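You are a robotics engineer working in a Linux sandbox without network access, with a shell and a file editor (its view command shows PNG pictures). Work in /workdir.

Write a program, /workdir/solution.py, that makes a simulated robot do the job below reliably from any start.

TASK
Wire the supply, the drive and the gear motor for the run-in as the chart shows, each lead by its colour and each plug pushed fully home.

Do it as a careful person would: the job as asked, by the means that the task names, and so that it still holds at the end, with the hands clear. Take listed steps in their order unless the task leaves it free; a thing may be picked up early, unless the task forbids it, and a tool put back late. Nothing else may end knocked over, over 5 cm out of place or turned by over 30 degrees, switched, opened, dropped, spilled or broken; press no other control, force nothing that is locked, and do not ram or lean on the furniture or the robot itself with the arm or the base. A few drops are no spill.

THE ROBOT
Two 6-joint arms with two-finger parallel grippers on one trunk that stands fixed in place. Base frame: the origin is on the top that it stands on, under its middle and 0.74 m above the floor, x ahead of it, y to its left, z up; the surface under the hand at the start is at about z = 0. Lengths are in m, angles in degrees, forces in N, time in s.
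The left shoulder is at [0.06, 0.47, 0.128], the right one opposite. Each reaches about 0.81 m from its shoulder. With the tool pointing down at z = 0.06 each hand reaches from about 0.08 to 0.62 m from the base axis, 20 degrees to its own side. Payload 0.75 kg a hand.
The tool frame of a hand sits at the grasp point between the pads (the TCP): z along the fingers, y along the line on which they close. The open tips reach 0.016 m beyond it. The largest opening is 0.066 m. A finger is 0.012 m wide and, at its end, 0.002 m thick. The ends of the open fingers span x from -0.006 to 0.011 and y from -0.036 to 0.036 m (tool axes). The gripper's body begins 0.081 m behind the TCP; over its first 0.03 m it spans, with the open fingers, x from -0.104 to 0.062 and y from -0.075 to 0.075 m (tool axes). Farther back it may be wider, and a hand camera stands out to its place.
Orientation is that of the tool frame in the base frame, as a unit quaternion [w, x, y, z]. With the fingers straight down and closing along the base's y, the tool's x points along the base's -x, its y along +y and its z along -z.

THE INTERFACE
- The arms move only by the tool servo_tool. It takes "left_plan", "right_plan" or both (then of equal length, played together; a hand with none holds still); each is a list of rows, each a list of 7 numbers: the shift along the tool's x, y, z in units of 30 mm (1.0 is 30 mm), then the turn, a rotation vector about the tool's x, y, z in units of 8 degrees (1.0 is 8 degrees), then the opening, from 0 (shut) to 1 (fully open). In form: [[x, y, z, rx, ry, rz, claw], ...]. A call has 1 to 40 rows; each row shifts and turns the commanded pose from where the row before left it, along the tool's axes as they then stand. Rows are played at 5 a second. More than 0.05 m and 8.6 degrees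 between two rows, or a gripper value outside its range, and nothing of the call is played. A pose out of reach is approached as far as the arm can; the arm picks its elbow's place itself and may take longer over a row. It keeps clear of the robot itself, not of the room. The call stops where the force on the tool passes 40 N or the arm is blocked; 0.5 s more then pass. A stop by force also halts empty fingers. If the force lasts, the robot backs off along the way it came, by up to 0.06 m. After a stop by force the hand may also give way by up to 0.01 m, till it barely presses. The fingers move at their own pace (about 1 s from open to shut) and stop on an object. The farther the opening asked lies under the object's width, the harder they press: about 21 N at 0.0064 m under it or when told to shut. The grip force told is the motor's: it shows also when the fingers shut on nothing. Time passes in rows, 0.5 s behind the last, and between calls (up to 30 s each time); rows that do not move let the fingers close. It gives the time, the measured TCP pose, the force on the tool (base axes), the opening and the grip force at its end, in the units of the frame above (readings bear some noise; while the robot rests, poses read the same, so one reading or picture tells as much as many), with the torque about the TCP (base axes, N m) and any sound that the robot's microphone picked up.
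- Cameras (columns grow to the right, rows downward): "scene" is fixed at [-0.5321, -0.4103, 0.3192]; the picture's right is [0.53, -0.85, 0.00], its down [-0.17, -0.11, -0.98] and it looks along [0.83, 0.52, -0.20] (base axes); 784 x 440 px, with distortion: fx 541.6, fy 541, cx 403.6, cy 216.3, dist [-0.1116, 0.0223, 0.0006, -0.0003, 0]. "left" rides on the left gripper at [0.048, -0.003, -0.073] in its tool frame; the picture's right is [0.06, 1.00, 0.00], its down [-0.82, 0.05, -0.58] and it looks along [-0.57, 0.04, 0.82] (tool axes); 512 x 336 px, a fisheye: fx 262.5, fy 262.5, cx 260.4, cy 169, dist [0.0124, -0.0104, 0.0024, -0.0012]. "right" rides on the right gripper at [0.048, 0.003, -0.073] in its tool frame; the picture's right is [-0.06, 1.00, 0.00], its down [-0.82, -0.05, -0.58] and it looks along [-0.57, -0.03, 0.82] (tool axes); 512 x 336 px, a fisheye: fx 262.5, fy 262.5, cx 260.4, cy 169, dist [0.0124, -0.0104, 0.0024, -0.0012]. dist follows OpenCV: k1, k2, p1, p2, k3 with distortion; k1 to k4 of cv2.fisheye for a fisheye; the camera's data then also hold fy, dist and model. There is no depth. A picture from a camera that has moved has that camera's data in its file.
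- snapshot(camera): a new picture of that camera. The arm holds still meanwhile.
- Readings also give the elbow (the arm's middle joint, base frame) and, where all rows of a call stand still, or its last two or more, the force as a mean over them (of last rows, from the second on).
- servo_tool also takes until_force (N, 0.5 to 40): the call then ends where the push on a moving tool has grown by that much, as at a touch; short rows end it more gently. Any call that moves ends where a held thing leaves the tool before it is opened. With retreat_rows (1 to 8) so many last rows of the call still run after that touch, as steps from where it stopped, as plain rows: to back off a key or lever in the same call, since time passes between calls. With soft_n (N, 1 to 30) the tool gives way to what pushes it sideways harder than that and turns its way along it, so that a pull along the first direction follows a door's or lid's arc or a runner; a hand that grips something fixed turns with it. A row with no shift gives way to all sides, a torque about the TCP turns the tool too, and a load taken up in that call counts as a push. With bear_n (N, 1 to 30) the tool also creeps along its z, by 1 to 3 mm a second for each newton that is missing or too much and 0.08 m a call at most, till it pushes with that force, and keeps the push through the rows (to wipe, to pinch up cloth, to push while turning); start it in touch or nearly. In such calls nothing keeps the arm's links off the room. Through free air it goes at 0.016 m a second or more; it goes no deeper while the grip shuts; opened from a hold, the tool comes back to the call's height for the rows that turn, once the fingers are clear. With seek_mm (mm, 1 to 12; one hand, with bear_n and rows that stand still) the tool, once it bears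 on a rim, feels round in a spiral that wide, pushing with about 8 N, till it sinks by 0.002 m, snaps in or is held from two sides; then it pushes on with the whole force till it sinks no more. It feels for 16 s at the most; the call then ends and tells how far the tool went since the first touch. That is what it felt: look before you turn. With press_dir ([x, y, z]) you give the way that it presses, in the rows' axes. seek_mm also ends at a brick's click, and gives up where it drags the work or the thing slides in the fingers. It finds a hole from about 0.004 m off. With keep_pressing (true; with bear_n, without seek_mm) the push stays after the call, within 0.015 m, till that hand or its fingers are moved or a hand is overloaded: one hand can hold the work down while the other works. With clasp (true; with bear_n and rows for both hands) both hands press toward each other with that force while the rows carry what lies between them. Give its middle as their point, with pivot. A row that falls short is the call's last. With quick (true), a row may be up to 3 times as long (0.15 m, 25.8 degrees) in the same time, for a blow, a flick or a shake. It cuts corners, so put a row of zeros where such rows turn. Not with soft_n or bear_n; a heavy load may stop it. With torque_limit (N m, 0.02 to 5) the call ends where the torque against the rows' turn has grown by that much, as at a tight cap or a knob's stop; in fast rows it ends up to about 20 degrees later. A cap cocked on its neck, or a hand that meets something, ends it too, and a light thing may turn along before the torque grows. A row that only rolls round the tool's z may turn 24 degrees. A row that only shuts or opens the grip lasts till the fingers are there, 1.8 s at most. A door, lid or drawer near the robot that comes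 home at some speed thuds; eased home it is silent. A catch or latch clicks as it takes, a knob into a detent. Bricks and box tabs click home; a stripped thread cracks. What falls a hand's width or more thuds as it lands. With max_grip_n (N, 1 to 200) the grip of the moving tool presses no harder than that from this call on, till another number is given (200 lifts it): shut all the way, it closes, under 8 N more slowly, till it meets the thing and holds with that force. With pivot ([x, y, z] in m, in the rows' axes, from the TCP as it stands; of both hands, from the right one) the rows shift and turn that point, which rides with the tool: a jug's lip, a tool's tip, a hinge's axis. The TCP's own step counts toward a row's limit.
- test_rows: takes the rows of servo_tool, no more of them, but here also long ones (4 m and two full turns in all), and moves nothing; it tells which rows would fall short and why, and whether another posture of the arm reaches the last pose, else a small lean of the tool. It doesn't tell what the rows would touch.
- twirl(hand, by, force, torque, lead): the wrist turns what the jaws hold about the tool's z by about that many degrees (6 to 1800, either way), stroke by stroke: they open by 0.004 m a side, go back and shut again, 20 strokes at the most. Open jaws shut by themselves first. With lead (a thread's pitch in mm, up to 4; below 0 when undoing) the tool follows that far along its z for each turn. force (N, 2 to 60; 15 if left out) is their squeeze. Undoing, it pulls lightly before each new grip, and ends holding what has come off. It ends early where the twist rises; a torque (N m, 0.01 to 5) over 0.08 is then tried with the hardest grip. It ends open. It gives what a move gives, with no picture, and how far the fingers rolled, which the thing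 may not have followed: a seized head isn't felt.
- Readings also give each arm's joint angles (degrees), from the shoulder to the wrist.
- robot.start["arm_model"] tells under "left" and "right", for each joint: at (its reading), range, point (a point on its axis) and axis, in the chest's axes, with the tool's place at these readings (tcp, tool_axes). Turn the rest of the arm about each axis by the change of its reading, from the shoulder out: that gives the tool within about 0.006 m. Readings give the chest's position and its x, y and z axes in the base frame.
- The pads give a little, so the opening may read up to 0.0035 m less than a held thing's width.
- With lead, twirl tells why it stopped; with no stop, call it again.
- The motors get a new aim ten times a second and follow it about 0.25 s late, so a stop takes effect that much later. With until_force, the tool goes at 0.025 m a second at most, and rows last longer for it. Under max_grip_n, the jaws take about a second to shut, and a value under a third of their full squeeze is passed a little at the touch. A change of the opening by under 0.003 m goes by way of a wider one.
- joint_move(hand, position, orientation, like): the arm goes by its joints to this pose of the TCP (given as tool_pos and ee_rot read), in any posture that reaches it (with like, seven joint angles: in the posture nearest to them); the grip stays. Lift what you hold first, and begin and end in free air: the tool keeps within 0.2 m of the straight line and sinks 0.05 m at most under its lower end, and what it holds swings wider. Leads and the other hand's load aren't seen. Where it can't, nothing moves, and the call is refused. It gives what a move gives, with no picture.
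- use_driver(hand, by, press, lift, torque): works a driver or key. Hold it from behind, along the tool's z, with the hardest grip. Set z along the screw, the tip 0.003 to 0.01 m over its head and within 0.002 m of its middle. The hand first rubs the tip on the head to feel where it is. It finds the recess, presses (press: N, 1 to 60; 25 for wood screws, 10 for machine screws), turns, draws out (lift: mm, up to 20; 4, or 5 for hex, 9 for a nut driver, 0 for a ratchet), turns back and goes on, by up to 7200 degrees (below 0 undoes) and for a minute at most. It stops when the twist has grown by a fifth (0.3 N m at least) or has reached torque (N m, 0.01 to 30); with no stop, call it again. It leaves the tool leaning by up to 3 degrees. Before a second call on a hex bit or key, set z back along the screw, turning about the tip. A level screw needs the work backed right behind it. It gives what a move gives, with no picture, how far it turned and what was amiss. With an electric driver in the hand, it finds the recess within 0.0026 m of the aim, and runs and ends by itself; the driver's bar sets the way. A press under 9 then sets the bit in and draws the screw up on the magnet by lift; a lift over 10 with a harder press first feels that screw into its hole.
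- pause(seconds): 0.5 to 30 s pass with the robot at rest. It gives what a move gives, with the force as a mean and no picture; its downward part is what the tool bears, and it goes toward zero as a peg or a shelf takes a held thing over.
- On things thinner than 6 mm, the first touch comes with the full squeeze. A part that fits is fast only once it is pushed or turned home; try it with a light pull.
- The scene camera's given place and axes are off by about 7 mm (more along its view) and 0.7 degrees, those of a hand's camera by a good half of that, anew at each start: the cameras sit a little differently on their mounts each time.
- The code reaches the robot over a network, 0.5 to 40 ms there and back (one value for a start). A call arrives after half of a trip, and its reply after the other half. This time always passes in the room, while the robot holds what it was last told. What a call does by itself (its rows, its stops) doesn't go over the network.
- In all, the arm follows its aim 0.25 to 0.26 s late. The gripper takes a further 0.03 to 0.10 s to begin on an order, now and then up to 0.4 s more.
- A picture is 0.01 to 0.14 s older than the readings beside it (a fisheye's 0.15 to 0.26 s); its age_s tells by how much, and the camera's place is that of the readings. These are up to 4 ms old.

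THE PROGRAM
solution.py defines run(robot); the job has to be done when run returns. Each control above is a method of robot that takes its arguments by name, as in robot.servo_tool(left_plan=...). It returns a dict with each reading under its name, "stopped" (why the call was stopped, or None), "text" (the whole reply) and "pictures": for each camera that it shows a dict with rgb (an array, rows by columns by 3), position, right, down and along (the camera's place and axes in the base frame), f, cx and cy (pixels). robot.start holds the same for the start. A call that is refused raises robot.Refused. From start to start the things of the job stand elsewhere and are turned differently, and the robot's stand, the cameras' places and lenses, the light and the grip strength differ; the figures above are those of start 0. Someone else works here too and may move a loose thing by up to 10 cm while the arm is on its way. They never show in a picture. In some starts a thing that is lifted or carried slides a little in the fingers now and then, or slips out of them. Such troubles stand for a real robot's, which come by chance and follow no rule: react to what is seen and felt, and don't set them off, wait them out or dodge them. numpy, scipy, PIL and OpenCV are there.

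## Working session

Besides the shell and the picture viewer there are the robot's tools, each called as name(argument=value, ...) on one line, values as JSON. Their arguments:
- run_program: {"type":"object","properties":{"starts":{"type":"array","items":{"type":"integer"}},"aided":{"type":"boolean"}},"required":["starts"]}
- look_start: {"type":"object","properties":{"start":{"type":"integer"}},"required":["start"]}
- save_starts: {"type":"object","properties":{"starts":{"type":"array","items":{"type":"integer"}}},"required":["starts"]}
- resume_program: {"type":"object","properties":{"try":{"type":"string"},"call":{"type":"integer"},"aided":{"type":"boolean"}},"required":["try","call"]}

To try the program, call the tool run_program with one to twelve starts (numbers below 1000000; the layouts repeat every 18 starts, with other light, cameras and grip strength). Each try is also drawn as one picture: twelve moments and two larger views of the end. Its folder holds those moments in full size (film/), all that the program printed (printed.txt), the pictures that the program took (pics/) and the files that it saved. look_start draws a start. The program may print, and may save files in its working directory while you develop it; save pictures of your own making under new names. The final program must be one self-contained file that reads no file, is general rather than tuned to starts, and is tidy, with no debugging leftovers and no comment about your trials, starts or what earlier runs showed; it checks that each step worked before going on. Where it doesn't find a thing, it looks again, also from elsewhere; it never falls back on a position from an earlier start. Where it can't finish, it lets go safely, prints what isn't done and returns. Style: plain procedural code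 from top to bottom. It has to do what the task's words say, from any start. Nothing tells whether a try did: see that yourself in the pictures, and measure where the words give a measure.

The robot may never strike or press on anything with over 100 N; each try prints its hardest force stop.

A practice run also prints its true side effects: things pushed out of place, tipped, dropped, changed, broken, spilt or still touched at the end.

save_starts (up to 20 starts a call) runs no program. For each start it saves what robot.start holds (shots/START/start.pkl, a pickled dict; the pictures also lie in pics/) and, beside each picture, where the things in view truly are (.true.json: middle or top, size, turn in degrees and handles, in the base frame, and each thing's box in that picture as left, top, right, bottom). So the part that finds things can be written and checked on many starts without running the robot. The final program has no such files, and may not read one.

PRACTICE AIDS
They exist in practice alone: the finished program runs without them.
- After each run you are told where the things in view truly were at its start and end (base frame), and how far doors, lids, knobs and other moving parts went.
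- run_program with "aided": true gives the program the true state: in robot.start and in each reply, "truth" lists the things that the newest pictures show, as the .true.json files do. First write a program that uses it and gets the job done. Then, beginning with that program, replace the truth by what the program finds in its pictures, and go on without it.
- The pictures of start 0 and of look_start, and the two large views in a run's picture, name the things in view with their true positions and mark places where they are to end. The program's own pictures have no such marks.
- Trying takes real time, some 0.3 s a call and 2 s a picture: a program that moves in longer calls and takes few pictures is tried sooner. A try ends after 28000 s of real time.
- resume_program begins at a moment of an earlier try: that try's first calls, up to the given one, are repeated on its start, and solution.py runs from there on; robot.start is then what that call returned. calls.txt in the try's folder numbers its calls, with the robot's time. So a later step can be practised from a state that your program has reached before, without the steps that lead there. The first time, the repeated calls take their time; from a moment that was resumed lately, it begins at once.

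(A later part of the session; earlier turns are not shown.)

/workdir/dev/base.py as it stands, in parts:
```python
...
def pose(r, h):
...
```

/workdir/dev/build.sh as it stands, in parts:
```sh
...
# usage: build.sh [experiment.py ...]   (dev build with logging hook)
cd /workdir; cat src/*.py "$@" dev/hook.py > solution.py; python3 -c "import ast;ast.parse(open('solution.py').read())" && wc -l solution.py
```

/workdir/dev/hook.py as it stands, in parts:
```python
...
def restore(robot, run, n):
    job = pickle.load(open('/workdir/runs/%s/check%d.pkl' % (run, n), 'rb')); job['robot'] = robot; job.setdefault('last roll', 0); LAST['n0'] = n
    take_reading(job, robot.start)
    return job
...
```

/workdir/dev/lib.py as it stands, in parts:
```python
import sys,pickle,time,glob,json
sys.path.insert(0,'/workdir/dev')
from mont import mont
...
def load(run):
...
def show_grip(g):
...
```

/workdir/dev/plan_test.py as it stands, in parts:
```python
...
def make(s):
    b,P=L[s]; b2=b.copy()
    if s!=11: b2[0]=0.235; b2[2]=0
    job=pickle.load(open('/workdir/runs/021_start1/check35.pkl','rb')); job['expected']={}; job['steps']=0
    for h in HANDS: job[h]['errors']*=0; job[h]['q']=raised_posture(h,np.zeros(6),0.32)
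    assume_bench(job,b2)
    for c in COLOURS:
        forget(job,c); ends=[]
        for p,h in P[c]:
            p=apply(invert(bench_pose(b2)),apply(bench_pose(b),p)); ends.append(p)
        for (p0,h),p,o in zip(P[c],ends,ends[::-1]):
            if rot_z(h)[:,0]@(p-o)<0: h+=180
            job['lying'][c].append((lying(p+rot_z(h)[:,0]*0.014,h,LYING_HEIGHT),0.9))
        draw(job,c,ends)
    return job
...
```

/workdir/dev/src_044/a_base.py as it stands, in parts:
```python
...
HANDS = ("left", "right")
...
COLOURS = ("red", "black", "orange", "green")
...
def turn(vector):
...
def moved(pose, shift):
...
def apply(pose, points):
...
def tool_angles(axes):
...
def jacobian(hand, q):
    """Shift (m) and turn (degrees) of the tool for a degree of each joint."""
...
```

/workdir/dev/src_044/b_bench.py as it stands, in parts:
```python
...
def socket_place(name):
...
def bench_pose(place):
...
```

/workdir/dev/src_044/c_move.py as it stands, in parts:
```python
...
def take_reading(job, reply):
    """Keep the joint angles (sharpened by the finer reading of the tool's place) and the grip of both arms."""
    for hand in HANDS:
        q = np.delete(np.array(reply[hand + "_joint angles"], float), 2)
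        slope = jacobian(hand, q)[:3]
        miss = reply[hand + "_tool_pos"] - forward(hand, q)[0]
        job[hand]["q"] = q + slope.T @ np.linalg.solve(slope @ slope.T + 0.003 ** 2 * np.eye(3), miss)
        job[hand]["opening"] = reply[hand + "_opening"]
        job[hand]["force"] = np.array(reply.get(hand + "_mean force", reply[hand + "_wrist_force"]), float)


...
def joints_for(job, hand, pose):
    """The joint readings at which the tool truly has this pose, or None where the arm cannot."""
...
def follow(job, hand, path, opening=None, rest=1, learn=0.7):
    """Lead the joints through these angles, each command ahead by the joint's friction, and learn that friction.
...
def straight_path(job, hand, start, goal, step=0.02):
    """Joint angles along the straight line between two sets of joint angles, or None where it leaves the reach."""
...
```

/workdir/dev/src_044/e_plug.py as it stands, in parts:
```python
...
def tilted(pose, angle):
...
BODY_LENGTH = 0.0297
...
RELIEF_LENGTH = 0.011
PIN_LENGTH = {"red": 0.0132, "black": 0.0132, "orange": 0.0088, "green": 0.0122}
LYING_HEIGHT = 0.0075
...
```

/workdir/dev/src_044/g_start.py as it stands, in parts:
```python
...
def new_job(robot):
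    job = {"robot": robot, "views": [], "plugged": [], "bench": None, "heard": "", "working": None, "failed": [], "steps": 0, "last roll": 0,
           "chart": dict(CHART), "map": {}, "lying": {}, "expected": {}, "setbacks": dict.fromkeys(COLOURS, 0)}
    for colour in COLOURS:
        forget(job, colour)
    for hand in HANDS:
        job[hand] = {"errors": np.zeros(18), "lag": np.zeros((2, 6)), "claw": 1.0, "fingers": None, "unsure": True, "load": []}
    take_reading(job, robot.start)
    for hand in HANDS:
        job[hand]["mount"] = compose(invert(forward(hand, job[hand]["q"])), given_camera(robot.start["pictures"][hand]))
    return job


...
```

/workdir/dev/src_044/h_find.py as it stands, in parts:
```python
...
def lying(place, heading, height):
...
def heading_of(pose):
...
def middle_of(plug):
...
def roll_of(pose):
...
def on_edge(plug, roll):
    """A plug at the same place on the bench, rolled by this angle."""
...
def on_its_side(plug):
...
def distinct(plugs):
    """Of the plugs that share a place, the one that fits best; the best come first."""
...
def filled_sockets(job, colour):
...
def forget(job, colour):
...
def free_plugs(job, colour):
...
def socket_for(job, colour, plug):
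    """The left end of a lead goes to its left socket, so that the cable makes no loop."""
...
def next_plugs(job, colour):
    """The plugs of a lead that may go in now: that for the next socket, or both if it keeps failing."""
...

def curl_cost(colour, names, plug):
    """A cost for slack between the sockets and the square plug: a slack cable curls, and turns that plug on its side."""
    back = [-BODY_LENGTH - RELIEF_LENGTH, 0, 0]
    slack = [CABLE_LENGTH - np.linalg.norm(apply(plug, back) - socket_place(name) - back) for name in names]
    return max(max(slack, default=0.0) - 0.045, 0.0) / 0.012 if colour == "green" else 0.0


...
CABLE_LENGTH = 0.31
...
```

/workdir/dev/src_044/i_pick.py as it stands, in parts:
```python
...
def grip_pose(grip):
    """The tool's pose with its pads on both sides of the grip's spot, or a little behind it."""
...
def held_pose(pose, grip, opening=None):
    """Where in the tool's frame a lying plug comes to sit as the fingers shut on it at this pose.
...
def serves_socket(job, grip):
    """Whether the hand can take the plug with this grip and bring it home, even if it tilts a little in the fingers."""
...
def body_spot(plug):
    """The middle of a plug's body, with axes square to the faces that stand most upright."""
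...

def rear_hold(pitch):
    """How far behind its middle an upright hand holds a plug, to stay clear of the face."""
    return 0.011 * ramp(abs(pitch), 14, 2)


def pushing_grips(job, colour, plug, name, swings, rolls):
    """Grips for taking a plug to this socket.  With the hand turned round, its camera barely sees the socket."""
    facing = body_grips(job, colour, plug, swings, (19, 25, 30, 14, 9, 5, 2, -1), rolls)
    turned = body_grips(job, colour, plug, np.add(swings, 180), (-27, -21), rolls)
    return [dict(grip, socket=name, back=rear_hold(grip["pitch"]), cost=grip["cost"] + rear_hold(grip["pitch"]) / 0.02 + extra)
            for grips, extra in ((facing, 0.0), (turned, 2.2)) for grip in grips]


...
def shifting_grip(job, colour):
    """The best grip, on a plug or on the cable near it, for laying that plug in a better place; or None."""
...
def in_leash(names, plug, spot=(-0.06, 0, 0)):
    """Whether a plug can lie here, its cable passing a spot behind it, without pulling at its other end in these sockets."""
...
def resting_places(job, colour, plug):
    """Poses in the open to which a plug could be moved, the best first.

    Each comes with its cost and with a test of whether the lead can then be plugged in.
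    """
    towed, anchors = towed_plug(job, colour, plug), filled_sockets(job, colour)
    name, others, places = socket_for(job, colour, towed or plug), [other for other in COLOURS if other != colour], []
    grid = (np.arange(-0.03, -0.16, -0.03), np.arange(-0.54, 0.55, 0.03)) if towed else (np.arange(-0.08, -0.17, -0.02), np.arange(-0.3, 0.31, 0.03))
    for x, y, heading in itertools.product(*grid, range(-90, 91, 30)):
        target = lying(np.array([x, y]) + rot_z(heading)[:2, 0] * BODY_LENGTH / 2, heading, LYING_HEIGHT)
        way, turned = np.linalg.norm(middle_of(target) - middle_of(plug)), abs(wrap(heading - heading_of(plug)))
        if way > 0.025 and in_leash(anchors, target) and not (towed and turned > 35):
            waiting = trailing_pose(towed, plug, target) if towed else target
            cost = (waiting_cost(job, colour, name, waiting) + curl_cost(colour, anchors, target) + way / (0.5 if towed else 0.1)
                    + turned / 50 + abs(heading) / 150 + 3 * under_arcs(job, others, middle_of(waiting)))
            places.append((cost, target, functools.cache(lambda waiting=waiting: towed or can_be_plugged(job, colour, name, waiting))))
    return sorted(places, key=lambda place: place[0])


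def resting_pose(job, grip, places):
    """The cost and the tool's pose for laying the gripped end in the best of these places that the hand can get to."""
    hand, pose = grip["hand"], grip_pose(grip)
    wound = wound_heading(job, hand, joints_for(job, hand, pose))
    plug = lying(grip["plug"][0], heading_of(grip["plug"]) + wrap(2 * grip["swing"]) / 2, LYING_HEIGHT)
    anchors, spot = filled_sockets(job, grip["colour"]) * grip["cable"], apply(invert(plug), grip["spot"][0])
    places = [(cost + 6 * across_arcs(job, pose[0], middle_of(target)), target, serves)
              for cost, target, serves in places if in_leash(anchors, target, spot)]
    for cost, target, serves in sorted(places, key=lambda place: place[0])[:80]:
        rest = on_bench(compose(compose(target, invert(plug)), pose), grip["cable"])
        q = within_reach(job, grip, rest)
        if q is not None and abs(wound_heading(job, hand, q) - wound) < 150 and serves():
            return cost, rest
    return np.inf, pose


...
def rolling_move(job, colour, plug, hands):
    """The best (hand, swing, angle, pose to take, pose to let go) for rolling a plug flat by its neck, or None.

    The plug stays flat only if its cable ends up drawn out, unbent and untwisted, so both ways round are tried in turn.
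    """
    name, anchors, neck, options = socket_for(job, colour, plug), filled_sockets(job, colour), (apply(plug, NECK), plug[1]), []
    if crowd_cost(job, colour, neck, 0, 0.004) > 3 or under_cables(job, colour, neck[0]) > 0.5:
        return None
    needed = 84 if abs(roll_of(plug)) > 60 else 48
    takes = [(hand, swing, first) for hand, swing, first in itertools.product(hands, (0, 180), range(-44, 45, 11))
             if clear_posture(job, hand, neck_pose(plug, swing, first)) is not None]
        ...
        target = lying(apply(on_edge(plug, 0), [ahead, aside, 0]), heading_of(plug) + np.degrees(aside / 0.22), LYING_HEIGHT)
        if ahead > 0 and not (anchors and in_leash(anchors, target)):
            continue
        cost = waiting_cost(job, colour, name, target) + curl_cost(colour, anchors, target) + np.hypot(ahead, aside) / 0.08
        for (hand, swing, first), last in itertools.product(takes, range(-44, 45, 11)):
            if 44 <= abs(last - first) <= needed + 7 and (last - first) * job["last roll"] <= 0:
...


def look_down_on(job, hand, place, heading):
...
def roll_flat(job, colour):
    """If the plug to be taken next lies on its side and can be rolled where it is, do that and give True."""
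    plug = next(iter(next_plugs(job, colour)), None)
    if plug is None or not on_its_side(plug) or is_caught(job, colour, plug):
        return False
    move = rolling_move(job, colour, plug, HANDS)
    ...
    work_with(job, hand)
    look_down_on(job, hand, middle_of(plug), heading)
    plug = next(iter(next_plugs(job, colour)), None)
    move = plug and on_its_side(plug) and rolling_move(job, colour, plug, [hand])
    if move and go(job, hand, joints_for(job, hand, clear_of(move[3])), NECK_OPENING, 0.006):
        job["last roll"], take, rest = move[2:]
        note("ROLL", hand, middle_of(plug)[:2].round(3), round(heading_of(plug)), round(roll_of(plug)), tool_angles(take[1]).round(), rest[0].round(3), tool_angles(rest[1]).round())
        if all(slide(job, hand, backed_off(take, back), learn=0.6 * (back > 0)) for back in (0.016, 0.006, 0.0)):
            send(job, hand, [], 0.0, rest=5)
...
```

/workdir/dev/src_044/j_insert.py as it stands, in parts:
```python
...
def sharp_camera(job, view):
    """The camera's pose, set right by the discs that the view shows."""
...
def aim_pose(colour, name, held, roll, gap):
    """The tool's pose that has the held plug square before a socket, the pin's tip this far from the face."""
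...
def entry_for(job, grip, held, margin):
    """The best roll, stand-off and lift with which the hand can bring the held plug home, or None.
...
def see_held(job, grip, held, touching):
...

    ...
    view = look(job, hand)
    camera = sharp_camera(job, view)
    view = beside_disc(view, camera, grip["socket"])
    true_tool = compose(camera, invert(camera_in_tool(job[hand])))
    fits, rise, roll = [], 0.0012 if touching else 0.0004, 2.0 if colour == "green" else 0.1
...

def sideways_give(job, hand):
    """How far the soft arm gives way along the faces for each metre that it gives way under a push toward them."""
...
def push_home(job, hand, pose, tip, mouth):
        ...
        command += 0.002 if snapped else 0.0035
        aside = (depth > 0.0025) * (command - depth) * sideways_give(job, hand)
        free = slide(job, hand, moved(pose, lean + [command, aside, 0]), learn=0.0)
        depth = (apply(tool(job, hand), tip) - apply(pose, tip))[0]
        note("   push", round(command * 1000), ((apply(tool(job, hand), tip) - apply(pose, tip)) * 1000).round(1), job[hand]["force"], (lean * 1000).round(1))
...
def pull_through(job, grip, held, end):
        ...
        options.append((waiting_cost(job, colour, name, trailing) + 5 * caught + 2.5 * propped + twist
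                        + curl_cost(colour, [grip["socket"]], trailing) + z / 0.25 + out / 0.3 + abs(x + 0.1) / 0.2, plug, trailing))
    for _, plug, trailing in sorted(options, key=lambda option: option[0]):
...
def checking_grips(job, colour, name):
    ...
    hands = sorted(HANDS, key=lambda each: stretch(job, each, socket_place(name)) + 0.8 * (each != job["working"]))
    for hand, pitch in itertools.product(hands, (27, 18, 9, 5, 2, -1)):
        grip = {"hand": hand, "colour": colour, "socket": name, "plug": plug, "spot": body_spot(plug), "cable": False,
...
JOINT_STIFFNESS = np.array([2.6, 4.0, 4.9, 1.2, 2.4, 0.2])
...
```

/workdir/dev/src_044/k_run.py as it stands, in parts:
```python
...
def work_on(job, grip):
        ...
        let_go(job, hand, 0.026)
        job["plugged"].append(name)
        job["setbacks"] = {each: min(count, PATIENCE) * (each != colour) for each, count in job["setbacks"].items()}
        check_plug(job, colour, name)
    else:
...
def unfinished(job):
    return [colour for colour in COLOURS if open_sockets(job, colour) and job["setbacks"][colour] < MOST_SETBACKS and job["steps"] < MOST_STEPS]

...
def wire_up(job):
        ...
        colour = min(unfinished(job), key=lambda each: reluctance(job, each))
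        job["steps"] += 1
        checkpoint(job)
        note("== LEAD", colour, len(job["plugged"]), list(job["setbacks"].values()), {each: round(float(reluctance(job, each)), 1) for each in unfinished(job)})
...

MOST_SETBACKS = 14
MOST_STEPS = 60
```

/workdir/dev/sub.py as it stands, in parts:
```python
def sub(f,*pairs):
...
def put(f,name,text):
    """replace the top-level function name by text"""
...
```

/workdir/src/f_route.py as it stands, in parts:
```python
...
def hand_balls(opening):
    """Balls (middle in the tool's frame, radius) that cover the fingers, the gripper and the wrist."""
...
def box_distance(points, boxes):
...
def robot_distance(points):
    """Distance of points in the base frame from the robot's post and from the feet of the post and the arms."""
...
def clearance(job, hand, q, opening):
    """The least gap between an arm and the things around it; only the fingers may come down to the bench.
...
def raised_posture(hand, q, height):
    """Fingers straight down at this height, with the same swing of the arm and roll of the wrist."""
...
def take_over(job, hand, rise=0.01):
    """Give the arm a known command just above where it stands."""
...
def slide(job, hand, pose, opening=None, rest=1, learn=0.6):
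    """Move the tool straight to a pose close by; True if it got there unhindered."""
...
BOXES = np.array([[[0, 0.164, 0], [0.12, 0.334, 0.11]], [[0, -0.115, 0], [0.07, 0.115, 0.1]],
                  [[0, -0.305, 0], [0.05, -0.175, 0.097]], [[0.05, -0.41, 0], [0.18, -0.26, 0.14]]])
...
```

```bash
cd /workdir; cat > /tmp/e1.py <<'EOF'
import sys; sys.path.insert(0,'/workdir/dev')
from sub import *
put('src/i_pick.py','rear_hold','''
def rear_hold(pitch):
    """How far behind its middle an upright hand holds a plug, to stay clear of the face."""
    return np.interp(abs(pitch), (2, 7, 9, 14, 19), (0.011, 0.012, 0.009, 0.003, 0.0))
''')
sub('src/i_pick.py','(19, 25, 30, 14, 9, 5, 2, -1)','(19, 25, 30, 14, 9, 7, 2, -1)',
 'np.arange(-0.08, -0.17, -0.02), np.arange(-0.3, 0.31, 0.03))','np.arange(-0.08, -0.23, -0.02), np.arange(-0.3, 0.31, 0.03))',
 '''    name, others, places = socket_for(job, colour, towed or plug), [other for other in COLOURS if other != colour], []
''','''    name, others, places = socket_for(job, colour, towed or plug), [other for other in COLOURS if other != colour], []
    ends, straighten = [] if towed else other_ends(job, colour, plug), 3 if on_its_side(plug) else 1
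''',
 '''        if way > 0.025 and in_leash(anchors, target) and not (towed and turned > 35):''',
 '''        in_the_open = robot_distance(apply(bench_pose(job["bench"]), middle_of(target))) > 0.025
        if way > 0.025 and in_the_open and in_leash(anchors, target) and not (towed and turned > 35):''',
 'curl_cost(colour, anchors, target) + way /','straighten * curl_cost(colour, ends, target) + way /',
 'key=lambda place: place[0])[:80]','key=lambda place: place[0])[:150]',
 'if ahead > 0 and not (anchors and in_leash(anchors, target)):','if ahead > 0 and not in_leash(anchors, target):',
 'curl_cost(colour, anchors, target) + np.hypot','2 * curl_cost(colour, other_ends(job, colour, plug), target) + np.hypot',
 '''    look_down_on(job, hand, middle_of(plug), heading)
    plug = next(iter(next_plugs(job, colour)), None)
''','''    look_down_on(job, hand, middle_of(plug), heading)
    roll, plug = roll_of(plug), next(iter(next_plugs(job, colour)), None)
    if plug and job["doubted"]:
        plug = on_edge(plug, roll)
        job["lying"][colour] = distinct([(plug, 1.1)] + job["lying"][colour])
    job["doubted"] = plug is not None and not on_its_side(plug)
''',
 '''    """If the plug to be taken next lies on its side and can be rolled where it is, do that and give True."""''',
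 '''    """If the plug to be taken next lies on its side and can be rolled where it is, do that and give True.

    A second look that finds it flat after all is believed once, but not twice running.
    """''')
put('src/h_find.py','curl_cost','''
def home_pose(name):
    return socket_place(name), np.eye(3)


def other_ends(job, colour, plug):
    """The pose of the lead's other plug, in its socket or on the bench, as a list that is empty if it is not known."""
    return ([home_pose(name) for name in filled_sockets(job, colour)]
            + [other for other in free_plugs(job, colour) if np.linalg.norm(middle_of(other) - middle_of(plug)) > 0.03])


def curl_cost(colour, ends, plug):
    """A cost for slack between the square plug and the other end: a slack cable curls, and turns that plug on its side."""
    back = [-BODY_LENGTH - RELIEF_LENGTH, 0, 0]
    slack = [CABLE_LENGTH - np.linalg.norm(apply(plug, back) - apply(end, back)) - end[0][2] / 2 for end in ends]
    return max(max(slack, default=0.0) - 0.021, 0.0) / 0.012 if colour == "green" else 0.0
''')
put('src/j_insert.py','sideways_give','''
def give_of(job, hand):
    """How far the soft arm shifts (m) and turns (degrees) for each metre that it gives way under a push on the faces."""
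    slope = (job[hand]["footing"][1] @ jacobian(hand, job[hand]["q"]).reshape(2, 3, 6)).reshape(6, 6)
    give = slope @ (slope[0] / JOINT_STIFFNESS)
    return give / give[0]


def press_toward(job, hand, pose):
    """Send the tool toward a pose, the last of the way straight at the faces; True if it was not stopped."""
    if job[hand]["unsure"]:
        take_over(job, hand, 0.0)
    near, goal = (joints_for(job, hand, moved(pose, [-back, 0, 0])) for back in (0.0005, 0.0))
    path = None if near is None or goal is None else straight_path(job, hand, job[hand]["q"], near, 0.008)
    return path is not None and follow(job, hand, path + [goal], learn=0.0)
''')
sub('src/j_insert.py','''        aside = (depth > 0.0025) * (command - depth) * sideways_give(job, hand)
        free = slide(job, hand, moved(pose, lean + [command, aside, 0]), learn=0.0)
''','''        give = (depth > 0.0025) * (command - depth) * give_of(job, hand)
        free = press_toward(job, hand, (pose[0] + lean + [command, give[1], 0], turn(give[3:]) @ pose[1]))
''','curl_cost(colour, [grip["socket"]], trailing)','curl_cost(colour, [home_pose(grip["socket"])], trailing)',
'''    camera = sharp_camera(job, view)
    home = socket_place(name), np.eye(3)
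''','''    camera, home = sharp_camera(job, view), home_pose(name)
''','(27, 18, 9, 5, 2, -1)','(27, 18, 9, 7, 2, -1)')
sub('src/g_start.py','"steps": 0, "last roll": 0,','"last roll": 0, "doubted": False,')
sub('src/c_move.py','''    """Keep the joint angles (sharpened by the finer reading of the tool's place) and the grip of both arms."""
''','''    """Keep the time, and both arms' joint angles (sharpened by the finer reading of the tool's place), grip and force."""
    job["time"] = reply["time"]
''')
sub('src/k_run.py',' and job["steps"] < MOST_STEPS]',' and job["time"] < MOST_TIME]','        job["steps"] += 1\n','','MOST_SETBACKS = 14\nMOST_STEPS = 60','MOST_SETBACKS = 20\nMOST_TIME = 1800.0')
EOF
python3 /tmp/e1.py; cat dev/lib.py | head -40; python3 - <<'EOF'
import pickle
s=pickle.load(open('/workdir/shots/100/start.pkl','rb')); print(s['time'], type(s['time']))
EOF
```

```text
import sys,pickle,time,glob,json
sys.path.insert(0,'/workdir/dev')
from mont import mont
exec(''.join(open(f).read() for f in sorted(glob.glob('/workdir/src/*.py'))))
note=print
np.set_printoptions(precision=3,suppress=True,linewidth=200)
def load(run):
    L=pickle.load(open(f'/workdir/runs/{run}/log.pkl','rb'))
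    V=[]
    for e in L:
        if e[0]=='view':
            v=e[2]; v['image']=v['rgb'].astype(np.float32); v['job']=e[3]; v['truth']=e[4]; V.append(v)
    job=L[-1][2] if L[-1][0]=='end' else None
    return job,V,[e for e in L if e[0]=='call']
def crop(v,c,w,h=None,size=500,gain=1.0):
    h=h or w; S=size/(2*w); o=np.array(c,float)-[w,h]
    im=cv2.warpAffine(np.clip(v['rgb'][...,::-1]*float(gain),0,255).astype(np.uint8),np.array([[S,0,-o[0]*S],[0,S,-o[1]*S]]),(size,int(size*h/w)),flags=cv2.INTER_CUBIC)
    def dots(P,col,r=1):
        for p in np.atleast_2d(P): cv2.circle(im,tuple(np.round((p-o)*S).astype(int).tolist()),r,col,-1)
    return im,dots
def label(im,t): cv2.putText(im,str(t),(5,20),0,0.6,(0,255,255),2); return im
def recal(job,V):
    """redo the start-up calibration on logged views"""
    job['bench']=job['rough bench'].copy(); job['views']=[]
    for h in HANDS: job[h]['errors']=np.zeros(18); job[h]['fingers']=None
    assume_bench(job,job['rough bench'])
    for h in HANDS:
        vs=[]
        for v in V:
            if v['hand']!=h: continue
            known=sum(len(w['discs']) for w in vs)>=6
            v['open']=finger_distance(job,v); v['discs']=disc_edges(v,camera_of(job,v),16 if known else 45); vs.append(v); job['views'].append(v)
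            if 2<len(vs)<9: job[h]['fingers']=finger_edges(job,vs)
            if len(vs)<9: calibrate(job)
        for v in vs: v['open']=finger_distance(job,v); v['discs']=disc_edges(v,camera_of(job,v),6)
        calibrate(job)
def wobbled(job,v,s=0.3):
    if not v['discs']: return np.zeros(6)
    return least_squares(lambda w: disc_misses(v,camera_of(job,dict(v,q=v['q']+w)),v['discs'])/0.4+job[v['hand']]['errors'][17]/0.4,np.zeros(6),np.zeros(6),np.full(6,s))
def aims(job0,C,hand):
0.0 <class 'float'>
```

```bash
cd /workdir; export OMP_NUM_THREADS=1; cat > /tmp/e2.py <<'EOF'
import sys; sys.path.insert(0,'/workdir/dev')
from sub import *
sub('src/i_pick.py','''    if plug and job["doubted"]:
''','''    flat = plug is not None and not on_its_side(plug)
    if flat and job["doubted"]:
''','job["doubted"] = plug is not None and not on_its_side(plug)','job["doubted"] = flat and not job["doubted"]')
sub('src/k_run.py','''        job["plugged"].append(name)
''','''        job["plugged"].append(name)
        job["doubted"] = False
''')
sub('dev/hook.py',"job.setdefault('last roll', 0);","job.setdefault('last roll', 0); job.setdefault('doubted', False);")
sub('dev/plan_test.py',"job['steps']=0","job['time']=0")
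EOF
python3 /tmp/e2.py
cat > /tmp/g5.py <<'EOF'
import sys; sys.path.insert(0,'/workdir/dev')
from lib import *
for run in ('043_start29','044_start11','044_start47','044_start101','044_start119','044_start137','044_start155','044_start173','044_start191'):
    fs=sorted(glob.glob('runs/%s/check*.pkl'%run))
    if not fs: continue
    job=pickle.load(open(fs[0],'rb')); job['working']='left'; job['time']=0
    for h in HANDS: job[h]['q']=raised_posture(h,np.zeros(6),0.32)
    out=[]
    for colour,name,y,pl in (('orange','MOTOR',-0.27,[]),('black','-',0.27,['MOTOR']),('green','ENCODER',-0.27,['MOTOR','-']),('red','+',0.27,['MOTOR','-'])):
        job['plugged']=pl
        plug=lying(np.array([-0.06,y]),-np.sign(y)*60,LYING_HEIGHT)
        for c in COLOURS: forget(job,c)
        job['failed']=[]
        r=[]
        for g in sorted(pushing_grips(job,colour,plug,name,(0,),(0,)),key=lambda g:g['cost']):
            if serves_socket(job,g):
                g['wound']=0; g['most turn']=999; held=held_pose(grip_pose(g),g); e=entry_for(job,g,held,0.002)
                B=hand_balls(0.0145); cl=(box_distance(apply(aim_pose(colour,name,held,e[0],-PIN_LENGTH[colour]),B[:,:3]),BOXES)-B[:,3]).min()*1000
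                r.append('%s p%d r%d so%d h%.1f'%(g['hand'][0],g['pitch'],e[0],e[1]*1000,cl))
        out.append((name,r[:3]))
    print(run,out,flush=True)
EOF
timeout 300 python3 /tmp/g5.py
```

```text
043_start29 [('MOTOR', []), ('-', ['r p19 r-40 so28 h5.1', 'r p25 r-40 so28 h5.0', 'r p14 r-40 so28 h4.6']), ('ENCODER', ['l p-1 r0 so18 h3.7']), ('+', ['r p19 r-30 so28 h5.1', 'r p25 r-30 so28 h5.0', 'r p14 r-30 so28 h8.2'])]
044_start11 [('MOTOR', []), ('-', ['r p19 r-40 so28 h5.1', 'r p25 r-40 so28 h5.0', 'r p14 r-40 so28 h4.6']), ('ENCODER', ['l p-1 r0 so18 h3.7']), ('+', ['r p19 r-30 so28 h5.1', 'r p25 r-30 so28 h5.0', 'r p14 r-30 so28 h8.2'])]
044_start47 [('MOTOR', []), ('-', ['r p19 r-40 so28 h5.1', 'r p25 r-40 so28 h5.0', 'r p14 r-40 so28 h4.6']), ('ENCODER', ['l p-1 r0 so18 h3.7']), ('+', ['r p19 r-30 so28 h5.1', 'r p25 r-30 so28 h5.0', 'r p14 r-30 so28 h8.2'])]
044_start101 [('MOTOR', []), ('-', ['r p19 r-40 so28 h5.1', 'r p25 r-40 so28 h5.0', 'r p14 r-40 so28 h4.6']), ('ENCODER', ['l p-1 r0 so18 h3.7']), ('+', ['r p19 r-30 so28 h5.1', 'r p25 r-30 so28 h5.0', 'r p14 r-30 so28 h8.2'])]
044_start119 [('MOTOR', []), ('-', ['r p19 r-40 so28 h5.1', 'r p25 r-40 so28 h5.0', 'r p14 r-40 so28 h4.6']), ('ENCODER', ['l p-1 r0 so18 h3.7']), ('+', ['r p19 r-30 so28 h5.1', 'r p25 r-30 so28 h5.0', 'r p14 r-30 so28 h8.2'])]
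044_start137 [('MOTOR', []), ('-', ['r p19 r-40 so28 h5.1', 'r p25 r-40 so28 h5.0', 'r p14 r-40 so28 h4.6']), ('ENCODER', ['l p-1 r0 so18 h3.7']), ('+', ['r p19 r-30 so28 h5.1', 'r p25 r-30 so28 h5.0', 'r p14 r-30 so28 h8.2'])]
044_start155 [('MOTOR', []), ('-', ['r p19 r-40 so28 h5.1', 'r p25 r-40 so28 h5.0', 'r p14 r-40 so28 h4.6']), ('ENCODER', ['l p-1 r0 so18 h3.7']), ('+', ['r p19 r-30 so28 h5.1', 'r p25 r-30 so28 h5.0', 'r p14 r-30 so28 h8.2'])]
044_start173 [('MOTOR', []), ('-', ['r p19 r-40 so28 h5.1', 'r p25 r-40 so28 h5.0', 'r p14 r-40 so28 h4.6']), ('ENCODER', ['l p-1 r0 so18 h3.7']), ('+', ['r p19 r-30 so28 h5.1', 'r p25 r-30 so28 h5.0', 'r p14 r-30 so28 h8.2'])]
044_start191 [('MOTOR', []), ('-', ['r p19 r-40 so28 h5.1', 'r p25 r-40 so28 h5.0', 'r p14 r-40 so28 h4.6']), ('ENCODER', ['l p-1 r0 so18 h3.7']), ('+', ['r p19 r-30 so28 h5.1', 'r p25 r-30 so28 h5.0', 'r p14 r-30 so28 h8.2'])]
```

```bash
cd /workdir; export OMP_NUM_THREADS=1; cat > /tmp/g6.py <<'EOF'
import sys; sys.path.insert(0,'/workdir/dev')
from lib import *
import os
for n in sorted(int(os.path.basename(f)[5:-4]) for f in glob.glob('runs/044_start106/check*.pkl')):
    if n not in range(150,160) and n not in range(245,285): continue
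    job=pickle.load(open('runs/044_start106/check%d.pkl'%n,'rb')); job['time']=0
    if 'grip' in job: continue
    t=time.process_time()
    print(n,[(middle_of(p)[:2],round(heading_of(p)),round(roll_of(p))) for p in free_plugs(job,'green')])
    plug=next_plugs(job,'green')[0]
    if on_its_side(plug):
        m=rolling_move(job,'green',plug,HANDS); print('  roll',m and (m[:3],m[3][0],m[4][0]))
    g=shifting_grip(job,'green')
    if g:
        pl=resting_places(job,'green',g['plug']); c,rest=resting_pose(job,g,pl); print('  ',*show_grip(g),'->',c,rest[0],tool_angles(rest[1]),[(round(c,1),middle_of(t)[:2],round(heading_of(t))) for c,t,_ in pl[:3]],'t %.1f'%(time.process_time()-t))
EOF
timeout 300 python3 /tmp/g6.py
```

```text
157 [(array([-0.029,  0.049]), 80, 0), (array([-0.095, -0.299]), -103, 0)]
   right green None cable [-0.088 -0.266] 90 s/p/r 180 0 0 open 0.020 cost 3.3 -> 4.554641472704402 [-0.131 -0.24   0.016] [12.957  0.     0.   ] [(np.float64(4.6), array([-0.1 , -0.24]), 0), (np.float64(4.7), array([-0.12, -0.24]), 0), (np.float64(4.8), array([-0.12, -0.27]), -90)] t 1.3
249 [(array([-0.026,  0.05 ]), 80, -90), (array([-0.105, -0.237]), -73, -90)]
  roll None
   right green None body [-0.105 -0.237] -73 s/p/r 180 10 0 open 0.031 cost 0.7 -> 4.152113210882042 [-0.181 -0.21   0.018] [180.  10.   0.] [(np.float64(4.2), array([-0.18, -0.21]), 0), (np.float64(4.2), array([-0.12, -0.27]), -60), (np.float64(4.3), array([-0.2 , -0.21]), -30)] t 1.3
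265 [(array([-0.163, -0.211]), -55, 0), (array([-0.026,  0.05 ]), 80, -90)]
   right green None body [-0.163 -0.211] -55 s/p/r 0 10 0 open 0.031 cost 0.0 -> 3.3547258384316674 [-0.199 -0.211  0.018] [-30.  10.   0.] [(np.float64(3.4), array([-0.2 , -0.21]), -30), (np.float64(3.5), array([-0.1 , -0.24]), 0), (np.float64(3.6), array([-0.2 , -0.21]), -60)] t 1.1
267 [(array([-0.163, -0.211]), -56, -90), (array([-0.026,  0.05 ]), 80, -90)]
  roll (('right', 180, -77), array([-0.183, -0.193,  0.017]), array([-0.191, -0.2  ,  0.016]))
   right green None body [-0.163 -0.211] -56 s/p/r 180 10 0 open 0.031 cost 0.7 -> 3.3729374679193986 [-0.201 -0.209  0.018] [150.  10.   0.] [(np.float64(3.4), array([-0.2 , -0.21]), -30), (np.float64(3.7), array([-0.12, -0.24]), 0), (np.float64(3.7), array([-0.22, -0.21]), -60)] t 1.3
282 [(array([-0.169, -0.217]), -62, -90), (array([-0.026,  0.05 ]), 80, -90)]
  roll (('right', 180, 88), array([-0.174, -0.191,  0.016]), array([-0.21 , -0.209,  0.016]))
   right green None body [-0.169 -0.217] -62 s/p/r 0 10 0 open 0.031 cost 0.0 -> 3.456515882901348 [-0.199 -0.211  0.018] [-30.  10.   0.] [(np.float64(3.5), array([-0.2 , -0.21]), -30), (np.float64(3.7), array([-0.22, -0.21]), -60), (np.float64(3.8), array([-0.12, -0.24]), 0)] t 1.5
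```

```bash
cd /workdir; export OMP_NUM_THREADS=1; cat > /tmp/g7.py <<'EOF'
import sys,re; sys.path.insert(0,'/workdir/dev')
from lib import *
B=hand_balls(0.0145)
cl=lambda pose:(box_distance(apply(pose,B[:,:3]),BOXES)-B[:,3]).min()*1000
job=pickle.load(open('runs/043_start29/check603.pkl','rb')); job['plugged']=[]
for h in HANDS: job[h]['q']=raised_posture(h,np.zeros(6),0.32)
plug=lying(np.array([-0.1,-0.3]),0,LYING_HEIGHT)
for pitch,back in ((5,0.012),(7,0.012),(7,0.013),(9,0.009),(9,0.011),(9,0.012),(11,0.009),(11,0.011),(14,0.003),(14,0.007)):
  for roll in (20,25,30,35):
    grip = {"hand": 'left', "colour": 'orange', "socket": 'MOTOR', "plug": plug, "spot": body_spot(plug), "cable": False,"swing": 0, "pitch": pitch, "roll": 0, "back": back}
    res=[]
    for tilt in (0,-2.5,2.5):
        held=tilted(held_pose(grip_pose(grip),grip),tilt); out=[]
        for gap,lift in ((-0.0088,0),(0.012,0.0),(0.012,0.01)):
            pose=moved(aim_pose('orange','MOTOR',held,roll,gap),[0,0,lift]); q=joints_for(job,'left',pose)
            out.append(None if q is None else (round(q[2]),round(float(1000*clearance(job,'left',q,0.024)),1)))
        res.append((round(float(cl(aim_pose('orange','MOTOR',held,roll,-0.0088))),1),out))
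    if res[0][1][0]: print(pitch,back,roll,*res)
EOF
timeout 300 python3 /tmp/g7.py
```

```text
5 0.012 20 (3.4, [(58, 3.1), (51, 6.8), (49, 8.7)]) (0.6, [(62, 0.3), (54, 16.8), (53, 18.4)]) (6.2, [(55, 6.0), (47, -4.4), (45, -2.9)])
5 0.012 25 (3.1, [(64, 3.1), (57, 8.4), (56, 10.6)]) (0.2, [(67, 0.2), (60, 13.9), (59, 16.5)]) (5.9, [(61, 5.9), (53, 3.7), (52, 5.3)])
5 0.012 30 (3.1, [(69, 3.1), (62, 6.3), (61, 9.6)]) (0.2, [(72, 0.2), (65, 12.5), (65, 15.9)]) (5.9, [(66, 5.9), (59, 0.3), (58, 3.2)])
5 0.012 35 (3.1, [(73, 3.1), (67, 5.3), (66, 9.3)]) (0.2, [(76, 0.2), (70, 11.6), (69, 15.7)]) (5.9, [(70, 5.9), (64, -1.2), (63, 2.7)])
7 0.012 20 (5.8, [(56, 5.5), (47, -1.9), (46, -0.3)]) (3.0, [(59, 2.6), (51, 9.3), (50, 11.2)]) (8.7, [(52, 8.4), (43, -13.7), (42, -12.6)])
7 0.012 25 (5.4, [(62, 5.4), (54, 4.6), (53, 6.4)]) (2.5, [(65, 2.5), (58, 9.5), (57, 11.9)]) (8.3, [(58, 8.3), (50, -0.6), (49, 1.0)])
7 0.012 30 (5.4, [(67, 5.4), (60, 1.6), (59, 4.6)]) (2.5, [(70, 2.5), (63, 7.7), (62, 11.1)]) (8.3, [(64, 8.3), (56, -4.0), (55, -1.5)])
7 0.012 35 (5.4, [(71, 5.4), (65, 0.4), (64, 4.3)]) (2.5, [(74, 2.5), (68, 6.8), (67, 10.9)]) (8.3, [(68, 7.1), (61, -6.2), (60, -2.5)])
7 0.013 20 (6.8, [(56, 6.5), (47, -3.1), (46, -1.6)]) (4.0, [(59, 3.6), (51, 8.2), (50, 10.1)]) (9.6, [(52, 9.4), (43, -15.0), (41, -13.9)])
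7 0.013 25 (6.4, [(61, 6.4), (54, 4.1), (53, 5.9)]) (3.5, [(64, 3.5), (57, 9.0), (56, 11.3)]) (9.3, [(58, 9.3), (50, -1.7), (49, -0.1)])
7 0.013 30 (6.4, [(66, 6.4), (59, 1.0), (58, 4.0)]) (3.5, [(69, 3.5), (63, 7.1), (62, 10.4)]) (9.3, [(63, 7.7), (56, -4.5), (55, -2.1)])
7 0.013 35 (6.4, [(71, 6.4), (64, -0.3), (63, 3.6)]) (3.5, [(74, 3.5), (67, 6.2), (67, 10.3)]) (9.3, [(68, 6.4), (61, -6.8), (60, -3.2)])
9 0.009 20 (5.3, [(54, 4.9), (45, -7.3), (44, -5.9)]) (2.5, [(58, 2.1), (50, 4.1), (48, 5.9)]) (8.2, [(51, 5.4), (41, -19.9), (39, -19.0)])
9 0.009 25 (4.7, [(60, 4.7), (52, 2.7), (51, 4.1)]) (1.8, [(63, 1.8), (56, 7.1), (55, 9.2)]) (7.6, [(57, 7.6), (48, -5.4), (47, -4.0)])
9 0.009 30 (4.7, [(65, 4.7), (58, -1.1), (57, 1.6)]) (1.8, [(68, 1.8), (61, 4.8), (61, 8.0)]) (7.6, [(62, 5.4), (54, -6.1), (54, -4.1)])
9 0.009 35 (4.7, [(70, 4.7), (63, -2.7), (62, 1.1)]) (1.8, [(73, 1.8), (66, 3.8), (65, 7.8)]) (7.6, [(67, 4.0), (60, -9.2), (59, -5.8)])
9 0.011 20 (7.3, [(54, 6.9), (44, -9.7), (43, -8.4)]) (4.4, [(57, 4.0), (49, 1.8), (47, 3.5)]) (10.1, [(50, 3.1), (40, -22.8), (38, -22.1)])
9 0.011 25 (6.7, [(59, 6.7), (52, 1.9), (50, 3.2)]) (3.8, [(63, 3.8), (55, 6.0), (54, 8.1)]) (9.6, [(56, 7.0), (47, -7.4), (46, -6.2)])
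9 0.011 30 (6.7, [(65, 6.7), (57, -2.3), (56, 0.4)]) (3.8, [(68, 3.8), (61, 3.6), (60, 6.7)]) (9.6, [(61, 4.1), (54, -6.9), (53, -5.1)])
9 0.011 35 (6.7, [(69, 6.7), (62, -4.0), (62, -0.2)]) (3.8, [(72, 3.8), (66, 2.6), (65, 6.5)]) (9.6, [(66, 2.6), (59, -10.4), (58, -7.1)])
9 0.012 20 (8.2, [(53, 7.9), (44, -10.9), (43, -9.7)]) (5.4, [(57, 5.0), (48, 0.7), (47, 2.3)]) (11.1, [(49, 1.9), (39, -24.3), (37, -23.7)])
9 0.012 25 (7.7, [(59, 7.7), (51, 1.6), (50, 2.8)]) (4.8, [(62, 4.8), (55, 5.5), (54, 7.5)]) (10.6, [(56, 6.5), (47, -8.4), (46, -7.3)])
9 0.012 30 (7.7, [(64, 7.7), (57, -2.8), (56, -0.2)]) (4.8, [(67, 4.8), (60, 3.0), (60, 6.1)]) (10.6, [(61, 3.5), (53, -7.2), (52, -5.6)])
9 0.012 35 (7.7, [(69, 7.7), (62, -4.7), (61, -0.9)]) (4.8, [(72, 4.8), (65, 2.0), (64, 5.9)]) (10.6, [(66, 2.0), (58, -11.0), (58, -7.8)])
11 0.009 20 (7.7, [(51, 7.3), (42, -17.0), (40, -16.0)]) (4.9, [(55, 4.4), (46, -4.7), (45, -3.3)]) (10.6, [(48, -3.6), (36, -31.2), (35, -31.2)])
11 0.009 25 (7.1, [(58, 7.1), (49, -3.2), (48, -1.7)]) (4.1, [(61, 4.1), (53, 3.4), (52, 5.1)]) (10.0, [(54, 4.4), (45, -13.6), (44, -12.0)])
11 0.009 30 (7.1, [(63, 6.8), (55, -5.2), (54, -3.0)]) (4.1, [(66, 4.1), (59, 0.1), (58, 3.1)]) (10.0, [(60, 0.7), (51, -8.5), (50, -7.3)])
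11 0.009 35 (7.1, [(67, 5.5), (60, -7.8), (60, -4.2)]) (4.1, [(70, 4.1), (64, -1.2), (63, 2.7)]) (10.0, [(64, -1.2), (57, -13.6), (56, -10.8)])
11 0.011 20 (9.7, [(51, 5.6), (41, -19.8), (39, -18.9)]) (6.8, [(54, 6.4), (45, -7.0), (44, -5.7)]) (12.5, [(47, -5.9), (35, -32.5), (33, -32.5)])
11 0.011 25 (9.1, [(57, 8.0), (48, -5.3), (47, -4.0)]) (6.1, [(60, 6.1), (52, 2.6), (51, 4.1)]) (12.0, [(53, 3.6), (44, -16.2), (42, -14.7)])
11 0.011 30 (9.1, [(62, 5.5), (54, -6.1), (54, -4.1)]) (6.1, [(65, 6.1), (58, -1.0), (57, 1.8)]) (12.0, [(59, -0.4), (50, -10.8), (49, -8.8)])
11 0.011 35 (9.1, [(67, 4.2), (60, -9.0), (59, -5.5)]) (6.1, [(70, 6.1), (63, -2.4), (62, 1.4)]) (12.0, [(64, -2.5), (56, -14.5), (55, -12.0)])
14 0.003 20 (5.6, [(49, 1.4), (39, -24.9), (37, -24.1)]) (2.8, [(53, 2.2), (44, -11.5), (43, -10.2)]) (8.2, [(45, -10.2), (33, -34.3), (31, -34.3)])
14 0.003 25 (4.7, [(56, 4.6), (47, -8.7), (46, -7.5)]) (1.7, [(59, 1.6), (51, 1.3), (50, 2.8)]) (7.6, [(52, 2.8), (42, -21.1), (41, -19.7)])
14 0.003 30 (4.6, [(61, 3.3), (53, -7.2), (52, -5.7)]) (1.6, [(64, 1.6), (57, -3.0), (56, -0.5)]) (7.6, [(58, -2.2), (49, -14.7), (48, -12.9)])
14 0.003 35 (4.6, [(66, 1.6), (58, -11.3), (58, -8.1)]) (1.6, [(69, 1.6), (62, -5.1), (61, -1.4)]) (7.6, [(62, -5.0), (55, -15.5), (54, -13.8)])
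14 0.007 20 (9.4, [(48, -3.3), (36, -31.1), (35, -30.9)]) (6.5, [(52, 6.1), (42, -16.6), (40, -15.6)]) (12.2, [(43, -15.2), (30, -36.6), (27, -36.7)])
14 0.007 25 (8.6, [(54, 4.5), (45, -13.2), (44, -11.6)]) (5.7, [(58, 5.6), (49, -2.9), (48, -1.4)]) (11.6, [(50, -1.4), (40, -27.0), (38, -25.8)])
14 0.007 30 (8.6, [(60, 0.9), (51, -8.3), (50, -7.2)]) (5.6, [(63, 5.6), (55, -5.1), (54, -2.8)]) (11.6, [(56, -4.2), (47, -18.9), (46, -17.5)])
14 0.007 35 (8.6, [(64, -1.0), (57, -13.5), (56, -10.6)]) (5.6, [(67, 5.6), (60, -7.6), (60, -4.0)]) (11.6, [(61, -7.5), (53, -16.0), (52, -15.2)])
```

```bash
cd /workdir; export OMP_NUM_THREADS=1; python3 - <<'EOF'
import sys; sys.path.insert(0,'/workdir/dev')
from sub import *
sub('src/i_pick.py','(19, 25, 30, 14, 9, 7, 2, -1)','(19, 25, 30, 14, 9, 6, 5, 2, -1)','(2, 7, 9, 14, 19), (0.011, 0.012, 0.009, 0.003, 0.0)','(2, 5, 6, 9, 14, 19), (0.011, 0.013, 0.013, 0.009, 0.003, 0.0)')
sub('src/j_insert.py','(27, 18, 9, 7, 2, -1)','(27, 18, 9, 6, 2, -1)')
EOF
timeout 300 python3 /tmp/g5.py; python3 /tmp/att.py 044 2>&1 | cut -c1-200 | head -30
```

```text
043_start29 [('MOTOR', ['l p6 r25 so18 h5.2', 'l p5 r25 so18 h4.1']), ('-', ['r p19 r-40 so28 h5.1', 'r p25 r-40 so28 h5.0', 'r p14 r-40 so28 h4.6']), ('ENCODER', ['l p-1 r0 so18 h3.7']), ('+', ['r p19 r-30 so28 h5.1', 'r p25 r-30 so28 h5.0', 'r p14 r-30 so28 h8.2'])]
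044_start11 [('MOTOR', ['l p6 r25 so18 h5.2', 'l p5 r30 so18 h4.1']), ('-', ['r p19 r-40 so28 h5.1', 'r p25 r-40 so28 h5.0', 'r p14 r-40 so28 h4.6']), ('ENCODER', ['l p-1 r0 so18 h3.7']), ('+', ['r p19 r-30 so28 h5.1', 'r p25 r-30 so28 h5.0', 'r p14 r-30 so28 h8.2'])]
044_start47 [('MOTOR', ['l p6 r25 so18 h5.2', 'l p5 r25 so18 h4.1']), ('-', ['r p19 r-40 so28 h5.1', 'r p25 r-40 so28 h5.0', 'r p14 r-40 so28 h4.6']), ('ENCODER', ['l p-1 r0 so18 h3.7']), ('+', ['r p19 r-30 so28 h5.1', 'r p25 r-30 so28 h5.0', 'r p14 r-30 so28 h8.2'])]
044_start101 [('MOTOR', ['l p6 r25 so18 h5.2', 'l p5 r30 so18 h4.1']), ('-', ['r p19 r-40 so28 h5.1', 'r p25 r-40 so28 h5.0', 'r p14 r-40 so28 h4.6']), ('ENCODER', ['l p-1 r0 so18 h3.7']), ('+', ['r p19 r-30 so28 h5.1', 'r p25 r-30 so28 h5.0', 'r p14 r-30 so28 h8.2'])]
044_start119 [('MOTOR', ['l p6 r25 so18 h5.2', 'l p5 r30 so18 h4.1']), ('-', ['r p19 r-40 so28 h5.1', 'r p25 r-40 so28 h5.0', 'r p14 r-40 so28 h4.6']), ('ENCODER', ['l p-1 r0 so18 h3.7']), ('+', ['r p19 r-30 so28 h5.1', 'r p25 r-30 so28 h5.0', 'r p14 r-30 so28 h8.2'])]
044_start137 [('MOTOR', ['l p6 r25 so18 h5.2', 'l p5 r25 so18 h4.1']), ('-', ['r p19 r-40 so28 h5.1', 'r p25 r-40 so28 h5.0', 'r p14 r-40 so28 h4.6']), ('ENCODER', ['l p-1 r0 so18 h3.7']), ('+', ['r p19 r-30 so28 h5.1', 'r p25 r-30 so28 h5.0', 'r p14 r-30 so28 h8.2'])]
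044_start155 [('MOTOR', ['l p6 r25 so18 h5.2', 'l p5 r30 so18 h4.1']), ('-', ['r p19 r-40 so28 h5.1', 'r p25 r-40 so28 h5.0', 'r p14 r-40 so28 h4.6']), ('ENCODER', ['l p-1 r0 so18 h3.7']), ('+', ['r p19 r-30 so28 h5.1', 'r p25 r-30 so28 h5.0', 'r p14 r-30 so28 h8.2'])]
044_start173 [('MOTOR', ['l p6 r25 so18 h5.2', 'l p5 r25 so18 h4.1']), ('-', ['r p19 r-40 so28 h5.1', 'r p25 r-40 so28 h5.0', 'r p14 r-40 so28 h4.6']), ('ENCODER', ['l p-1 r0 so18 h3.7']), ('+', ['r p19 r-30 so28 h5.1', 'r p25 r-30 so28 h5.0', 'r p14 r-30 so28 h8.2'])]
044_start191 [('MOTOR', ['l p6 r25 so18 h5.2', 'l p5 r25 so18 h4.1']), ('-', ['r p19 r-40 so28 h5.1', 'r p25 r-40 so28 h5.0', 'r p14 r-40 so28 h4.6']), ('ENCODER', ['l p-1 r0 so18 h3.7']), ('+', ['r p19 r-30 so28 h5.1', 'r p25 r-30 so28 h5.0', 'r p14 r-30 so28 h8.2'])]
044_start101 l MOTOR[-1] jmm | l MOTOR[-1] mmmmmm | l MOTOR[-2] jjm | l mPOWER[+1] S(0.0,-0.3) | l MOTOR[+2] jjj
044_start104 r mENCODER[-1] S(0.0,-0.4) | r ENCODER[+0] S(0.2,-0.4) | l 0 V[-0] S(0.3,-0.1) | r -[-1] S(0.2,-0.2) | l 24 V[+0] S(0.2,-0.7) | l +[+1] S(-0.2,-0.3) | r mPOWER[-0] S(-0.1,-0.3) | r MOTOR[
044_start105 l 24 V[-0] S(0.5,-1.3) | l +[-1] mS(0.1,-0.3) | l 0 V[+1] S(0.2,-0.6) | l -[+1] S(-0.6,0.2) | r mENCODER[-1] S(-0.2,-0.6) | r ENCODER[+1] S(0.3,-0.7) | r mPOWER[-0] S(-0.0,0.7) | r MOTOR[
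044_start106 l 24 V[-0] S(0.2,-0.8) | l +[+1] S(-0.0,-0.0) | r mPOWER[-1] S(0.1,-0.2) | r MOTOR[-0] S(0.0,0.4) | l 0 V[+1] S(0.6,-0.1) | l -[+0] S(-0.0,0.1)
044_start11 l MOTOR[-2] S(0.4,0.1) | l mPOWER[+1] S(-0.3,0.1) | r -[+0] j | r -[+0] S(0.5,1.4) | r 0 V[-1] S(0.1,0.7) | l ENCODER[+1] S(-1.2,-0.5) | l mENCODER[-1] S(-0.3,-0.3) | r +[+3] j | r 24 V[-1
044_start119 l MOTOR[-2] S(-0.8,1.5) | l mPOWER[-1] S(-0.3,-1.0) | r -[+1] S(0.3,-0.1) | r 0 V[-2] S(-0.4,0.0) | l ENCODER[-1] S(-0.3,0.1) | l mENCODER[-0] S(0.1,-0.6) | r +[-2] S(0.2,0.0) | r 24 V[-1
044_start137 l MOTOR[-2] S(-0.6,0.9) | l mPOWER[-1] S(0.2,0.1) | r -[-1] S(0.5,0.7) | r 0 V[-0] S(0.5,0.8) | l ENCODER[+0] S(-0.4,0.8) | l mENCODER[-0] S(0.4,-0.6) | r +[-1] S(1.2,2.5) | r 24 V[+0] S(
044_start155 l MOTOR[-1] jjm | l MOTOR[-0] mmjmmm | l mPOWER[+4] S(-0.9,0.6) | r -[+1] S(-0.1,-0.1)
044_start173 l MOTOR[-2] jmjm | l MOTOR[-1] jmmj | l MOTOR[-1] jjj | l MOTOR[-1] jjj | r -[+0] S(0.4,0.4)
044_start191 l MOTOR[-1] jmjmmm | l MOTOR[-1] jjj | r -[+0] j | r -[+7] mmjjj | r -[+6] mS(3.9,3.2)
044_start29 l MOTOR[-1] jmm | l MOTOR[+0] mmmmm | r -[-0] S(0.6,0.3) | r 0 V[-1] jS(-0.5,0.2) | l MOTOR[-1] jjj | l MOTOR[+0] m | l mPOWER[-0] S(-0.1,0.2)
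044_start47 l MOTOR[-2] jmjm | l MOTOR[-0] mmjmm | l MOTOR[+2] jjj | l MOTOR[-1] jjj | r -[-1] mjjj
```

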